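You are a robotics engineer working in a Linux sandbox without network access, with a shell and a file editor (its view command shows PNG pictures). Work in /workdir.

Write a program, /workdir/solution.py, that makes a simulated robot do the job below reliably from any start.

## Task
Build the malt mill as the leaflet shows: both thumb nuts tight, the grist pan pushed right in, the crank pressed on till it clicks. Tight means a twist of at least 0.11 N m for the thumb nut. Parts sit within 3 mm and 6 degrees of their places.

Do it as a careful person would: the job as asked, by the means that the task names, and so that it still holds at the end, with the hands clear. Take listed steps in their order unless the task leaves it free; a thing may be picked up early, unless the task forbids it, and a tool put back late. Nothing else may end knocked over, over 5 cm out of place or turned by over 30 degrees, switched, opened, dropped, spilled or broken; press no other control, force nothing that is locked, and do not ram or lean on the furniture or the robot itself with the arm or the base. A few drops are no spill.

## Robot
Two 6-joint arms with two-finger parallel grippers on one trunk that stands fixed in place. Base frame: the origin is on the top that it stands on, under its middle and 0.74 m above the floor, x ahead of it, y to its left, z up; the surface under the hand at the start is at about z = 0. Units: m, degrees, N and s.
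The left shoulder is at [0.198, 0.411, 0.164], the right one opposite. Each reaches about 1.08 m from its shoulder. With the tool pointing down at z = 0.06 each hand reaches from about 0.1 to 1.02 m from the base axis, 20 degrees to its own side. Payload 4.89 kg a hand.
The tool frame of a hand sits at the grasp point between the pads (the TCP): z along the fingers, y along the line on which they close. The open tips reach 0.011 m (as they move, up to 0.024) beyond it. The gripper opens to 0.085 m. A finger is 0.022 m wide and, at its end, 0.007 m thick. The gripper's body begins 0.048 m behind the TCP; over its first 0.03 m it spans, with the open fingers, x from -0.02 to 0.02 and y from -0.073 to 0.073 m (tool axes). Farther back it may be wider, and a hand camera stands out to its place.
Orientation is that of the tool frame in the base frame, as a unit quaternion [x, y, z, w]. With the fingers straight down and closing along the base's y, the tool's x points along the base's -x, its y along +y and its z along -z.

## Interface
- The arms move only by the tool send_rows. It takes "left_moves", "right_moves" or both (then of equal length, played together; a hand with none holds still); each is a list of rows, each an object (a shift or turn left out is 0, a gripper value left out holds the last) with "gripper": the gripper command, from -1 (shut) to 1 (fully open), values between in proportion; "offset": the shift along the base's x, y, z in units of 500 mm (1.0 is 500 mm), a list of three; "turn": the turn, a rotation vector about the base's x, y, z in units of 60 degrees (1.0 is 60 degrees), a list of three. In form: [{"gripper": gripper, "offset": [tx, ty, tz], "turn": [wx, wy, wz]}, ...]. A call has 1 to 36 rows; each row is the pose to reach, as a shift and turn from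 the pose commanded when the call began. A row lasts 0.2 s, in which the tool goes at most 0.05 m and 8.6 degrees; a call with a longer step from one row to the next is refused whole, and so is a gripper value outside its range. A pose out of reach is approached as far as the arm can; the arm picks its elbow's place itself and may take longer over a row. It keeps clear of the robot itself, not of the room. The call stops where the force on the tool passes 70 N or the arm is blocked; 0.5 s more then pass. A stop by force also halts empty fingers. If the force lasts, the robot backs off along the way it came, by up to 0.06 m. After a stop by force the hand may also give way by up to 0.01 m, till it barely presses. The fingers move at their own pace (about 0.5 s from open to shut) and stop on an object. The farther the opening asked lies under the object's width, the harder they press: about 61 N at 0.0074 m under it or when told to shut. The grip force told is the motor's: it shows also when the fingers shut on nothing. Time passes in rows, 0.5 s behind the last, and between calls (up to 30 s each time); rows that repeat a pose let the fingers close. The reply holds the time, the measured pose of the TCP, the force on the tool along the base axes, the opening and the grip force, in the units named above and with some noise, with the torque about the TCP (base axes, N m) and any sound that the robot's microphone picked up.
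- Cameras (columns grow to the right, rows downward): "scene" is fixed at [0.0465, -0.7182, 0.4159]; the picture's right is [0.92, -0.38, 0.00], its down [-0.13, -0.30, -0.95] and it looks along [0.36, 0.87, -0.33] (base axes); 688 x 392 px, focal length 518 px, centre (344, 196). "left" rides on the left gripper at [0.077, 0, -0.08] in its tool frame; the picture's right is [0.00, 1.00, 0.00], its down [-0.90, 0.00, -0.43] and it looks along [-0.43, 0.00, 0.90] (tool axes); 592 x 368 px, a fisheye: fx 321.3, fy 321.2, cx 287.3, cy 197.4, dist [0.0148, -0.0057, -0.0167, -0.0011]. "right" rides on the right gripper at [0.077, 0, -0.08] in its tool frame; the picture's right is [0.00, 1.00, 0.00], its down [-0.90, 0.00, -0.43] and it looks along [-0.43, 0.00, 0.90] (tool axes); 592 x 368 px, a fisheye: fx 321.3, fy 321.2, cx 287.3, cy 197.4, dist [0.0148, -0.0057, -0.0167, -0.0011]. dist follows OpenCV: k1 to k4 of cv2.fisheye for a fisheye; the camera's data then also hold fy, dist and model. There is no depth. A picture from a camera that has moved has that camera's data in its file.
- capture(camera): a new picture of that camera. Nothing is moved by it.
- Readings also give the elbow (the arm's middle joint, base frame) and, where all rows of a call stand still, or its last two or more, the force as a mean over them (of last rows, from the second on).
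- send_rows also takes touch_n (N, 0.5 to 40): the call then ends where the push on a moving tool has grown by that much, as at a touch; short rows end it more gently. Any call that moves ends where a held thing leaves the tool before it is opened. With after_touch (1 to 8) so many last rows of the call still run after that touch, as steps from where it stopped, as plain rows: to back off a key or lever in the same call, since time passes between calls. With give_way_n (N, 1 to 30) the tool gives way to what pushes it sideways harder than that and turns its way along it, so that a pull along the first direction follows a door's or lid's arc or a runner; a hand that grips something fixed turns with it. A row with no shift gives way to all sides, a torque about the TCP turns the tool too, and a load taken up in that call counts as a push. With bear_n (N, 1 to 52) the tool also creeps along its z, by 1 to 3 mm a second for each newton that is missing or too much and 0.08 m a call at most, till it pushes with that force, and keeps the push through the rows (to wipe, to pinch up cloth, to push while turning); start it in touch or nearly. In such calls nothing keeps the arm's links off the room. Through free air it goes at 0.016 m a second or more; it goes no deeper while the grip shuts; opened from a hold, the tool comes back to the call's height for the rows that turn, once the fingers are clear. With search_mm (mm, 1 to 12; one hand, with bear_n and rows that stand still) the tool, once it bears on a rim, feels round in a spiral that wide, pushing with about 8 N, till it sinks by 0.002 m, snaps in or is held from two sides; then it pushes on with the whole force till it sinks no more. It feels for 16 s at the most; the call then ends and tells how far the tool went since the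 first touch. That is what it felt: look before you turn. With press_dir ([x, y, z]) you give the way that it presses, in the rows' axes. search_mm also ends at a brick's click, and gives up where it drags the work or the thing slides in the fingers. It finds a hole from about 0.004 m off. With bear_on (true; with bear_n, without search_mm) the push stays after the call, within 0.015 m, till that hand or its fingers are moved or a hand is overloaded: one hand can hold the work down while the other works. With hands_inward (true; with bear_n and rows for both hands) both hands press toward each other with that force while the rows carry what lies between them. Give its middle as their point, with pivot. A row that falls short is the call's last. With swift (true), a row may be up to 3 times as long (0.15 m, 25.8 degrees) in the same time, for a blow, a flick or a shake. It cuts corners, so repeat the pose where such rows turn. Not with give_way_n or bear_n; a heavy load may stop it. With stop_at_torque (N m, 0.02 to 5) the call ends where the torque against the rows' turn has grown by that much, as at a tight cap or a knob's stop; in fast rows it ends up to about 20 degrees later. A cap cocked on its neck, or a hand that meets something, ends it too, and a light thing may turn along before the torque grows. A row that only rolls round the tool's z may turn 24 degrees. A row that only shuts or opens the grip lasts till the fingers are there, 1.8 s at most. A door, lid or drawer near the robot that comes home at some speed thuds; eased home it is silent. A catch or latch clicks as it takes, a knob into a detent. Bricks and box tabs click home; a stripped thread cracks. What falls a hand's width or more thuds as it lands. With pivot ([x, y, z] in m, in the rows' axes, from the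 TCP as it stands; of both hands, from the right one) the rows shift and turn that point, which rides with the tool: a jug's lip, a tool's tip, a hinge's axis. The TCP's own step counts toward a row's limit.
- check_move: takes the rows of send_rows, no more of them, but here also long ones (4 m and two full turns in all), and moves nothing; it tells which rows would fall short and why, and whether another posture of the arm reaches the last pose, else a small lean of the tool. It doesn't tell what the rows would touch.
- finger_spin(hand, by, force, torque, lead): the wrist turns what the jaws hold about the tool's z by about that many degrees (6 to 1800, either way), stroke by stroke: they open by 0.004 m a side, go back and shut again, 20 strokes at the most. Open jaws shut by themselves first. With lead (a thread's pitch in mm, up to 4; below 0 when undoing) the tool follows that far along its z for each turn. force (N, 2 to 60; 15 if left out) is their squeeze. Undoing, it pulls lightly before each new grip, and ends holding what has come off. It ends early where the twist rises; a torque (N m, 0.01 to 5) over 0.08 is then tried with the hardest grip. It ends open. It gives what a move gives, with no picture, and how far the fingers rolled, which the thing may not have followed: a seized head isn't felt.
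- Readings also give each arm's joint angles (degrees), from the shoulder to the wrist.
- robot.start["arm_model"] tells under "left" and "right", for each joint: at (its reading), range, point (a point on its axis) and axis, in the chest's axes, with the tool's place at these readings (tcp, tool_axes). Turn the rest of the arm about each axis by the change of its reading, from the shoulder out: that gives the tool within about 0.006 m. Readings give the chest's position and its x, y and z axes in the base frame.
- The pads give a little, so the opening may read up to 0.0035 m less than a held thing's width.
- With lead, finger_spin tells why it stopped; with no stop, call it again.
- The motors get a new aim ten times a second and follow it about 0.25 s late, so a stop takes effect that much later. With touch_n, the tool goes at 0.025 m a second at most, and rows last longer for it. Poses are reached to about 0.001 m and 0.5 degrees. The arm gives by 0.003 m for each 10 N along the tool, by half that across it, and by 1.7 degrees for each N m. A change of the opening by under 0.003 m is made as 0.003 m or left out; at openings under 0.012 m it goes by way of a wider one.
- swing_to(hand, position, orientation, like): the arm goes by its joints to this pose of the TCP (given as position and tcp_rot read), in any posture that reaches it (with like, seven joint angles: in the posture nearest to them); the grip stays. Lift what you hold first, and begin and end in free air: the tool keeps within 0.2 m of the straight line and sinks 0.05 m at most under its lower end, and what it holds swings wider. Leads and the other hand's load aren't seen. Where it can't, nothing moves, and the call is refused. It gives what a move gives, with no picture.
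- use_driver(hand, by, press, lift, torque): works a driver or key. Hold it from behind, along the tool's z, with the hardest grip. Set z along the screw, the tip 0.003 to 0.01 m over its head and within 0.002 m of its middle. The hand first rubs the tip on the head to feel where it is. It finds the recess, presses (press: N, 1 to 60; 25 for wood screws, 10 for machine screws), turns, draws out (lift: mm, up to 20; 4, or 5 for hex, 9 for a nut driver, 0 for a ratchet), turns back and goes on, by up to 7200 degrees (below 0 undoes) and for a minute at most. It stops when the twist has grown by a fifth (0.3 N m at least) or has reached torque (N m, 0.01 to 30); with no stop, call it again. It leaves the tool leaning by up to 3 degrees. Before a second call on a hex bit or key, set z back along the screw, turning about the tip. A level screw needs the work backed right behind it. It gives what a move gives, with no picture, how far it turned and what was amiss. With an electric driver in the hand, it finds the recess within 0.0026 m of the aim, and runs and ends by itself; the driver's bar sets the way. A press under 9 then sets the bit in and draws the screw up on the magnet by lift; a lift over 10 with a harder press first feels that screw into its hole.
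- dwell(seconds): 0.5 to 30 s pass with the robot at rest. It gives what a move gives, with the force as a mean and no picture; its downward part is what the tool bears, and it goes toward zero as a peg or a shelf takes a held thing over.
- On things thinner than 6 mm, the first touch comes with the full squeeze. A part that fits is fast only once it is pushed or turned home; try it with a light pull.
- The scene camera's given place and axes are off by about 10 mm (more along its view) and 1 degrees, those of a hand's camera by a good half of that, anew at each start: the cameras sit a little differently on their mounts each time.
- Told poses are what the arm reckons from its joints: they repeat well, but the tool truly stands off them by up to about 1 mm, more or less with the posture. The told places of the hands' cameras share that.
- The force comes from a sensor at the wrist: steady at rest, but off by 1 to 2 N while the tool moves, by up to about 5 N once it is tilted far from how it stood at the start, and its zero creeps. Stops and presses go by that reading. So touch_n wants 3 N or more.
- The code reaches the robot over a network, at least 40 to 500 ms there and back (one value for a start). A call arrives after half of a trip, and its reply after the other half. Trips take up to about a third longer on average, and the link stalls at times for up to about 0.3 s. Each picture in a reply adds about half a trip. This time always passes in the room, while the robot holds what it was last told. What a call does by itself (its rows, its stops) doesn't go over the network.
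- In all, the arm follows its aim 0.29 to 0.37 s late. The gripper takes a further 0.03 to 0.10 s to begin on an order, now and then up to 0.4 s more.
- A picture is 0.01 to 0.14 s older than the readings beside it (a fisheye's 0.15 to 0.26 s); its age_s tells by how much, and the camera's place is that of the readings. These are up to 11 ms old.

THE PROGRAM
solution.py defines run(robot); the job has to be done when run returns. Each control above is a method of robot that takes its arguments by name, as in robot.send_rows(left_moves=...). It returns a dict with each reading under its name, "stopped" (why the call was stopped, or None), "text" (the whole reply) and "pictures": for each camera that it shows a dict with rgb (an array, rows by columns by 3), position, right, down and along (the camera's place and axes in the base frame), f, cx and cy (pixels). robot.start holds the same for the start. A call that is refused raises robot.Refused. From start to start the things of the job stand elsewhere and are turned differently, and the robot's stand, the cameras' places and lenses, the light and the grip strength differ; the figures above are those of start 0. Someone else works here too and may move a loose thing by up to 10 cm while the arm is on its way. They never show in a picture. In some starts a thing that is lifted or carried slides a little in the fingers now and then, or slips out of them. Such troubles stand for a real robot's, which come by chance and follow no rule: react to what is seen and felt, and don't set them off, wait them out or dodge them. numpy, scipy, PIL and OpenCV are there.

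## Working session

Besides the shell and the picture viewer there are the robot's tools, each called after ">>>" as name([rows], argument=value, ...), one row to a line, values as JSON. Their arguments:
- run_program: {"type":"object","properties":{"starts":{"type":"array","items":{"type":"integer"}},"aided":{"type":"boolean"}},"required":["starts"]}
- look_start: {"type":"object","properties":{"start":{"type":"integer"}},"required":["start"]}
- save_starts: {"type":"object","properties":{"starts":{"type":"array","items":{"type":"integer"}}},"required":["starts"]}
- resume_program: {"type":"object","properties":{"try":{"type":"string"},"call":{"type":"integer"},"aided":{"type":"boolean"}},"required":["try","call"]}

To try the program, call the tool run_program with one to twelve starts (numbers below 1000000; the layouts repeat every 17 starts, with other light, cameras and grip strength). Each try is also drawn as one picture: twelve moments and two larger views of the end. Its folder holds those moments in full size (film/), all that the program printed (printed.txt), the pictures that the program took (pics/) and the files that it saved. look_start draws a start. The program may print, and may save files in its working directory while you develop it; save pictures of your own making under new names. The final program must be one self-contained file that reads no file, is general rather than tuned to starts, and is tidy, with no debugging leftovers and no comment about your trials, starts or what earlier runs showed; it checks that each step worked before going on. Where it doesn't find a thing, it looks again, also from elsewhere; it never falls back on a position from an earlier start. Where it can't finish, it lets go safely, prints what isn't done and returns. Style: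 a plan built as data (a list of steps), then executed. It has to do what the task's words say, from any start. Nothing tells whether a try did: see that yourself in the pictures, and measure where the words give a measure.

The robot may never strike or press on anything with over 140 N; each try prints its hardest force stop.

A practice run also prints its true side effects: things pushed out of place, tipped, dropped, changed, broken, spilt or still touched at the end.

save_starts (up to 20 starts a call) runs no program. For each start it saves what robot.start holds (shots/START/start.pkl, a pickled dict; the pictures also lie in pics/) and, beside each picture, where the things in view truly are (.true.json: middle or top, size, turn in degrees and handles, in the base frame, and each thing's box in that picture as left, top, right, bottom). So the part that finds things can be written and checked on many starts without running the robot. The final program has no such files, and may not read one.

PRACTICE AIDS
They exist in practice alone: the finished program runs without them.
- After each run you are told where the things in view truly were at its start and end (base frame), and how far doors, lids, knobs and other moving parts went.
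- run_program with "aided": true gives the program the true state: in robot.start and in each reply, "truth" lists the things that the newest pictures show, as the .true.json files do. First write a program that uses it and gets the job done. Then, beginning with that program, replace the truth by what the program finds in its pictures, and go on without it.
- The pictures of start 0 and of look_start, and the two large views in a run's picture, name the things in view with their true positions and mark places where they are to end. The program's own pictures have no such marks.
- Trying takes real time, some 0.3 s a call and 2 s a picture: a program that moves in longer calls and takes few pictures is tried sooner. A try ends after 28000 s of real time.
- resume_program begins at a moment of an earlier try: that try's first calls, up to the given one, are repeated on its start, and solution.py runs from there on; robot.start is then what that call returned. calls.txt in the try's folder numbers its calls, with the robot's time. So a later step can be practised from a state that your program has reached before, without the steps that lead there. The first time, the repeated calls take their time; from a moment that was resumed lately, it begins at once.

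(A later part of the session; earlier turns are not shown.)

```bash
cd /workdir && wc -l src/*.py && ls runs | tail -20
```

```text
   112 src/a1_head.py
    39 src/a2_plan.py
   144 src/b_shape.py
   101 src/c_parts.py
   316 src/d_vision.py
   112 src/e_arm.py
    83 src/f_grasps.py
   282 src/g_rig.py
   143 src/h_finding.py
   226 src/i_looking.py
   231 src/j_planning.py
   331 src/k_job.py
  2120 total
005_start4
006_start22
006_start27
006_start32
006_start4
006_start7
006_start9
007_start22
007_start4
008_start4
009_start15
009_start21
009_start32
009_start4
010_start15
011_start3
012_start14
012_start3
012_start7
012_start9
```

```bash
cd /workdir && cat src/a1_head.py src/a2_plan.py src/b_shape.py src/c_parts.py
```

```text
"""Builds the malt mill as its leaflet shows.

The parts are found by fitting edge models to the pictures of the hand cameras, which calibrate
themselves on the mill frame. Every part is looked at before it is taken, measured in the fingers,
put in by feel and looked at again in its place. Lengths are in metres, those of the part models
in millimetres, angles in degrees; a pose is a 4 x 4 matrix in the base frame.
"""
import itertools
from dataclasses import dataclass, field, replace
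from functools import cache, cached_property, partial

import cv2
import numpy as np
from scipy.spatial import ConvexHull
from scipy.spatial.distance import cdist
from scipy.spatial.transform import Rotation

MM = 1e-3
HANDS = ("left", "right")
X, Y, Z = np.eye(3)


class Setback(Exception):
    """Something didn't go as planned; the step looks again and tries anew."""


class NoWay(Setback):
    """No free way was found for an arm; it hasn't moved."""


class Slip(Setback):
    """A part has left the fingers."""


class Lost(Setback):
    """A thing of some kind isn't at the place where it should be."""

    def __init__(self, message, kind, place):
        super().__init__(message)
        self.kind, self.place = kind, place


# ---------------------------------------------------------------- poses

def unit(v):
    v = np.asarray(v, float)
    return v / (np.linalg.norm(v, axis=-1, keepdims=True) + 1e-12)


def shift(*xyz):
    pose = np.eye(4)
    pose[:3, 3] = xyz[0] if len(xyz) == 1 else xyz
    return pose


def turn(axis, degrees):
    pose = np.eye(4)
    pose[:3, :3] = Rotation.from_rotvec(np.radians(degrees) * np.asarray(axis, float)).as_matrix()
    return pose


def inv(pose):
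    back = np.eye(4)
    back[:3, :3] = pose[:3, :3].T
    back[:3, 3] = -pose[:3, 3] @ pose[:3, :3]
    return back


def apply(pose, points):
    return np.asarray(points, float) @ pose[:3, :3].T + pose[:3, 3]


def nudge(pose, twist):
    """The pose shifted by twist[:3] and turned about its own origin by twist[3:6] (radians)."""
    moved = pose.copy()
    moved[:3, :3] = Rotation.from_rotvec(twist[3:6]).as_matrix() @ pose[:3, :3]
    moved[:3, 3] += twist[:3]
    return moved


def between(a, b):
    """The twist that nudges pose a into pose b."""
    return np.r_[b[:3, 3] - a[:3, 3], Rotation.from_matrix(b[:3, :3] @ a[:3, :3].T).as_rotvec()]


def apart(a, b):
    twist = between(a, b)
    return np.linalg.norm(twist[:3]), np.degrees(np.linalg.norm(twist[3:]))


def straight(a, b, step=0.008, degrees=4.0):
    """Poses on the straight way from a to b, without a."""
    distance, angle = apart(a, b)
    count = int(max(distance / step, angle / degrees)) + 1
    twist = between(a, b)
    return np.array([nudge(a, twist * (k + 1) / count) for k in range(count)])


def tilt(poses):
    """How far tool poses lean from pointing straight down."""
    return np.degrees(np.arccos(np.clip(-poses[..., 2, 2], -1, 1)))


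def heading(v):
    return np.degrees(np.arctan2(v[1], v[0]))


def wrap(degrees):
    return (degrees + 180) % 360 - 180


DOWN = turn(Y, 180)


# ---------------------------------------------------------------- the plan

@dataclass(frozen=True, eq=False)
class Step:
    """One step of the leaflet, in the mill frame's axes (x to the crank's side, y to the back) and in millimetres.

    The part comes down by the lift to its entry, which is counted from its seat, and the action, a method of
    the job, puts it home. It may go in with any of the turns; a part with a drop is let go that much too high.
    A step that isn't final leaves the part loose for the next one."""
    name: str
    kind: str
    seat: tuple
    entry: tuple
    action: str
    turns: tuple = ()
    lift: float = 30
    drop: float = 0
    final: bool = True


PLAN = [
    Step("rear left bearing", "bearing", (-57.4, 15.1, 79), (0, 0, 14), "insert"),
    Step("rear right bearing", "bearing", (57.4, 15.1, 79), (0, 0, 14), "insert"),
    Step("front left bearing", "bearing", (-57.4, -15.1, 79), (0, 0, 14), "insert"),
    Step("front right bearing", "bearing", (57.4, -15.1, 79), (0, 0, 14), "insert"),
    Step("idle roller", "idle roller", (0, 15.1, 94.5), (0, 0, 28), "insert"),
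    Step("drive roller", "drive roller", (0, -15.1, 94.5), (0, 0, 30), "insert", (turn(X, 31),), drop=8),
    Step("left keeper bar", "keeper bar", (-57.4, 0, 101.2), (0, 0, 21), "insert"),
    Step("right keeper bar", "keeper bar", (57.4, 0, 101.2), (0, 0, 21), "insert"),
    Step("left thumb nut", "thumb nut", (-57.4, 0, 121.4), (0, 0, 11), "screw"),
    Step("right thumb nut", "thumb nut", (57.4, 0, 121.4), (0, 0, 11), "screw"),
    Step("crank", "crank", (78.5, -15.1, 94.5), (19, 0, 0), "press",
         tuple(turn(X, angle) for angle in (70, 90, 110, -70, -90, -110))),
    Step("hopper", "hopper", (0, 0, 82.3), (0, 0, 30), "insert"),
    Step("grist pan into the frame's mouth", "pan", (0, -57, 17.5), (0, -53, 3), "slide", final=False),
    Step("grist pan right in", "pan", (0, 1.6, 17.5), (0, -58, 3), "slide", lift=0),
]


# ---------------------------------------------------------------- edge models

def box(x, y, z):
    return np.array(list(itertools.product(x, y, z)), float)


def prism(axis, outline, ends):
    """An outline in the two other coordinates, drawn out along an axis (0, 1 or 2)."""
    return np.vstack([np.insert(np.asarray(outline, float), axis, end, 1) for end in ends])


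def circle(axis, at, radius, centre=(0, 0), sides=24):
    angle = (np.arange(sides) + 0.5) * 2 * np.pi / sides
    return prism(axis, np.c_[np.cos(angle), np.sin(angle)] * radius + centre, [at])


def lathe(axis, profile, centre=(0, 0), sides=24):
    """A round convex piece from (place along the axis, radius) pairs."""
    return np.vstack([circle(axis, at, radius, centre, sides) for at, radius in profile])


def mirrored(pieces, *axes):
    for axis in axes:
        pieces = pieces + [piece * np.where(np.arange(3) == axis, -1, 1) for piece in pieces]
    return pieces


class Shape:
    """A union of convex pieces with points along the edges that a camera can see on it.

    Marks are closed outlines drawn on a face, each with that face's normal."""

    def __init__(self, pieces, marks=(), step=2.0):
        self.corners = np.vstack(list(pieces) + [outline for outline, _ in marks]) * MM
        planes, edges, first = [], [], 0
        for piece in pieces:
            hull = ConvexHull(piece * MM)
            normals = hull.equations[:, :3]
            planes.append(hull.equations[np.unique(hull.equations.round(6), axis=0, return_index=True)[1]])
            for face, others in enumerate(hull.neighbors):
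                for k, other in enumerate(others):
                    bend = normals[face] @ normals[other]
                    if other > face and bend < 0.9999:
                        a, b = np.delete(hull.simplices[face], k) + first
                        edges.append((a, b, normals[face], normals[other], bend > 0.85, False))
            first += len(piece)
        for outline, normal in marks:
            edges += [(first + k, first + (k + 1) % len(outline), normal, normal, False, True)
                      for k in range(len(outline))]
            first += len(outline)
        self.planes = np.vstack(planes)
        self.starts = np.cumsum([0] + [len(p) for p in planes[:-1]])
        self.bounds = np.array([(piece.min(0), piece.max(0)) for piece in pieces]) * MM
        self.middle = (self.corners.min(0) + self.corners.max(0)) / 2
        self.radius = np.linalg.norm(self.corners - self.middle, axis=1).max()

        a, b, normal_a, normal_b, smooth, drawn = (np.array(column) for column in zip(*edges))
        length = np.linalg.norm(self.corners[b] - self.corners[a], axis=1) / MM
        count = np.maximum(1, (length / step).round().astype(int))
        edge = np.repeat(np.arange(len(a)), count)
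        share = np.concatenate([(np.arange(n) + 0.5) / n for n in count])[:, None]
        points = self.corners[a[edge]] * (1 - share) + self.corners[b[edge]] * share
        along = unit(self.corners[b] - self.corners[a])[edge]
        owner = np.searchsorted(np.cumsum([len(piece) for piece in pieces]), a[edge], "right")
        self.cores = [(piece.mean(0) + piece[::len(piece) // 8 + 1]) / 2 * MM for piece in pieces]
        self.outlines = [np.r_[piece * MM, points[owner == k]] for k, piece in enumerate(pieces)]
        angle = (np.arange(24) + 0.5) * np.pi / 12
        ring = (normal_a[edge][:, None] * np.cos(angle)[:, None]
                + np.cross(along, normal_a[edge])[:, None] * np.sin(angle)[:, None])
        filled = (self.distance((points[:, None] + 0.1 * MM * ring).reshape(-1, 3)) < 0).reshape(-1, 24).sum(1)
        real = drawn[edge] | np.where(smooth[edge], filled <= 12, (abs(filled - 12) > 1) & (filled < 23))
        edge = edge[real]
        self.points, self.along = points[real], along[real]
        self.ends, self.share = (a[edge], b[edge]), share[real]
        self.normals, self.smooth = (normal_a[edge], normal_b[edge]), smooth[edge]
        self.weight, self.step = np.minimum(1, (length / count / step)[edge]), step

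    def distance(self, points):
        """A close lower bound of how far the points lie off the shape; below zero within it."""
        by_faces = np.maximum.reduceat(points @ self.planes[:, :3].T + self.planes[:, 3], self.starts, 1)
        beyond = np.maximum(self.bounds[:, 0] - points[:, None], points[:, None] - self.bounds[:, 1])
        by_bounds = np.linalg.norm(np.maximum(beyond, 0), axis=2)
        return np.where(by_bounds > 0, np.maximum(by_faces, by_bounds), by_faces).min(1)

    def hides(self, points, eye, margin):
        """Which of the points the shape, grown by the margin, hides from the eye."""
        near = points @ self.planes[:, :3].T + self.planes[:, 3] - margin
        far = eye @ self.planes[:, :3].T + self.planes[:, 3] - margin
        cut = near / (near - far + 1e-15)
        enter = np.maximum.reduceat(np.where(near >= far, cut, 0), self.starts, 1)
        leave = np.minimum.reduceat(np.where(near < far, cut, 1), self.starts, 1)
        return (np.maximum(enter, 0) < np.minimum(leave, 1)).any(1)

    def seen_from(self, eye, most=None):
        a, b = (np.einsum("ij,ij->i", eye - self.points, normal) > 0 for normal in self.normals)
        index = np.flatnonzero(np.where(self.smooth, a != b, a | b))
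        if most:
            index = index[::len(index) // most + 1]
        return index[~self.hides(self.points[index], eye, -0.03 * MM)]


@dataclass(eq=False)
class Body:
    """A shape at a pose and a scale, and a margin to be kept from it."""
    shape: Shape
    pose: np.ndarray
    scale: float = 1.0
    kind: str = ""
    margin: float = 0.0

    def at(self, pose):
        return replace(self, pose=pose)

    def local(self, points):
        return apply(inv(self.pose), points) / self.scale

    def world(self, points):
        return apply(self.pose, np.asarray(points, float) * self.scale)

    @property
    def middle(self):
        return self.world(self.shape.middle)

    @property
    def radius(self):
        return self.shape.radius * self.scale

    def clearance(self, centres, radii):
        """How far each of the spheres stays off the body; 0.05 stands for anything more."""
        gaps, radii = np.full(radii.shape, 0.05), radii + self.margin
        near = np.linalg.norm(centres - self.middle, axis=-1) - radii < self.radius + 0.05
        if near.any():
            gaps[near] = np.minimum(0.05, self.shape.distance(self.local(centres[near])) * self.scale - radii[near])
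        return gaps

    def hides(self, points, eye, margin):
        sight = unit(points - eye)
        off = np.linalg.norm(np.cross(self.middle - eye, sight), axis=1)
        hidden = off < self.radius + margin
        if hidden.any():
            hidden[hidden] = self.shape.hides(self.local(points[hidden]), self.local(eye), margin)
        return hidden


# ---------------------------------------------------------------- the mill's parts

def frame_shape():
    cheek = [box((46.8, 68), (-48.4, 48.4), (17.5, 79)), box((46.8, 49.4), (-48.4, 48.4), (79, 86.1)),
             box((65.5, 68), (-48.4, 48.4), (79, 86.1)), box((49.4, 65.5), (-5.1, 5.1), (79, 89.2)),
             *mirrored([box((49.4, 65.5), (25.1, 48.4), (79, 89.2))], 1),
             lathe(2, [(89.2, 2.8), (126.7, 2.8), (128.4, 2)], (57.4, 0), 16)]
    rail = [box((-46.8, 46.8), (30.2, 42.7), (71.1, 82.3)), box((-46.8, 46.8), (37.1, 42.7), (82.3, 88.8))]
    base = [box((-77.5, 77.5), (-72.6, 72.6), (2.4, 17.5)), box((-46.4, 46.4), (54.8, 64), (17.5, 36.4))]
    return Shape(base + mirrored(cheek, 0) + mirrored(rail, 1), step=3.5)


def bearing_shape():
    prong = prism(0, [(5.35, 11.5), (9.7, 11.5), (9.7, 33), (7.6, 33), (5.35, 28.4)], (-7.7, 7.7))
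    return Shape([box((-7.7, 7.7), (-9.7, 9.7), (0, 11.5))] + mirrored([prong], 1), step=1.5)


def roller_shape(*more):
    return Shape([lathe(0, [(-43.7, 14.6), (43.7, 14.6)]), lathe(0, [(-48.2, 6.8), (48.2, 6.8)], sides=16),
                  lathe(0, [(-66.8, 4), (66.8, 4)], sides=16), *more], step=2.5)


def bar_shape():
    return Shape([box((-7.8, 7.8), (-27, 27), (10.8, 20.1))] + mirrored([box((-7.8, 7.8), (10.5, 19.7), (0, 10.8))], 1),
                 [(circle(2, 20.1, 3.65, sides=12), Z), (circle(2, 10.8, 3.65, sides=12), -Z)], step=2.0)


def nut_shape():
    return Shape([lathe(2, [(4.4, 10.4), (16.4, 10.4)]), lathe(2, [(0, 6.6), (4.4, 6.6)], sides=16)],
                 [(circle(2, 16.4, 3, sides=12), Z), (circle(2, 0, 3, sides=12), -Z)], step=1.5)


def crank_shape():
    return Shape([lathe(0, [(0, 10.7), (20.2, 10.7)]), box((14.6, 19.7), (-6.3, 6.3), (-73.6, 0)),
                  lathe(0, [(19.7, 7.2), (23.8, 10.3), (68.1, 10.3), (72.6, 7.6)], (0, -66.1))], step=2.5)


def hopper_shape():
    side = prism(0, [(-35.3, 29.4), (35.3, 29.4), (64.1, 101.8), (-64.1, 101.8)], (42, 44.8))
    slope = prism(0, [(8, 31.9), (11.6, 31.9), (64.1, 101.8), (60.5, 101.8)], (-42, 42))
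    return Shape(mirrored([side], 0) + mirrored([slope, box((-42, 42), (32.6, 35.3), (0, 32.8))], 1), step=4.0)


def pan_shape():
    corner = prism(2, [(43.3, 48), (41.1, 48), (38, 50.8), (38, 53.2), (41.8, 51.8)], (0, 40.9))
    return Shape([box((-41.1, 41.1), (-50.8, 50.8), (0, 3)), box((-6.8, 6.8), (-74.9, -53.2), (14, 33))]
                 + mirrored([box((41.1, 43.3), (-48, 48), (0, 40.9))], 0)
                 + mirrored([box((-38, 38), (50.8, 53.2), (0, 40.9))], 1) + mirrored([corner], 0, 1), step=4.0)


def leaflet_shape():
    return Shape([prism(0, [(0, 0), (157, 273), (159, 272), (2, 0)], (-215, 215))], step=6.0)


def mast_shape():
    return Shape([lathe(2, [(-15, 54), (85, 54)], sides=12), box((-105, 74), (-31, 31), (85, 108)),
                  np.vstack([circle(2, 100, 28, (-5, 0), 8), circle(2, 1200, 34, (-215, 0), 8)])], step=50)


SHAFT_END = lathe(0, [(66.8, 4), (93, 4)], sides=16)
SHAPES = {"frame": frame_shape(), "bearing": bearing_shape(), "idle roller": roller_shape(),
          "drive roller": roller_shape(SHAFT_END), "keeper bar": bar_shape(), "thumb nut": nut_shape(),
          "crank": crank_shape(), "hopper": hopper_shape(), "pan": pan_shape(), "leaflet": leaflet_shape()}

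COUNTS = {"hopper": 1, "pan": 1, "crank": 1, "drive roller": 1, "idle roller": 1, "keeper bar": 2, "bearing": 4, "thumb nut": 2}
CRADLE = Shape([box((-39, 39), (-54, 54), (-20.5, -9.5))], step=20)
DRIVE_SHAFT = Shape([SHAFT_END], step=1.0)


@dataclass(frozen=True)
class Rest:
    """A way for a part to lie: turned about its x and y, on a support of that height (mm). It looks the same
    again after a turn by the period, and takes so many flips to stand as it is mounted."""
    kind: str
    about_x: float = 0
    about_y: float = 0
    period: float = 360
    flips: int = 0
    support: float = 0

    def body(self, place, yaw, scale):
        shape, lying = SHAPES[self.kind], turn(X, self.about_x) @ turn(Y, self.about_y)
        height = (self.support * MM - apply(lying, shape.corners)[:, 2].min()) * scale
        middle = apply(lying, shape.middle) * scale
        return Body(shape, shift(place) @ turn(Z, yaw) @ shift(-middle[0], -middle[1], height) @ lying, scale, self.kind)


RESTS = [Rest("frame"), Rest("leaflet"),
         Rest("bearing", period=180), Rest("bearing", 90, flips=1), Rest("bearing", 0, 90, flips=1),
         Rest("bearing", 180, period=180, flips=2),
         Rest("idle roller", period=180), Rest("idle roller", period=180, support=6),
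         Rest("drive roller"), Rest("drive roller", support=6),
         Rest("keeper bar", period=180), Rest("keeper bar", 0, 90, flips=1), Rest("keeper bar", 180, period=180, flips=2),
         Rest("thumb nut", period=1), Rest("thumb nut", 90, flips=1), Rest("thumb nut", 180, period=1, flips=2),
         Rest("crank", 90), Rest("crank", -90),
         Rest("hopper", period=180), Rest("hopper", 0, 90, flips=1), Rest("hopper", 105.8, flips=1),
         Rest("hopper", 180, period=180, flips=2),
         Rest("pan"), Rest("pan", 0, 90, flips=1), Rest("pan", 0, -90, flips=1), Rest("pan", -90, flips=1),
         Rest("pan", 180, flips=2)]
```

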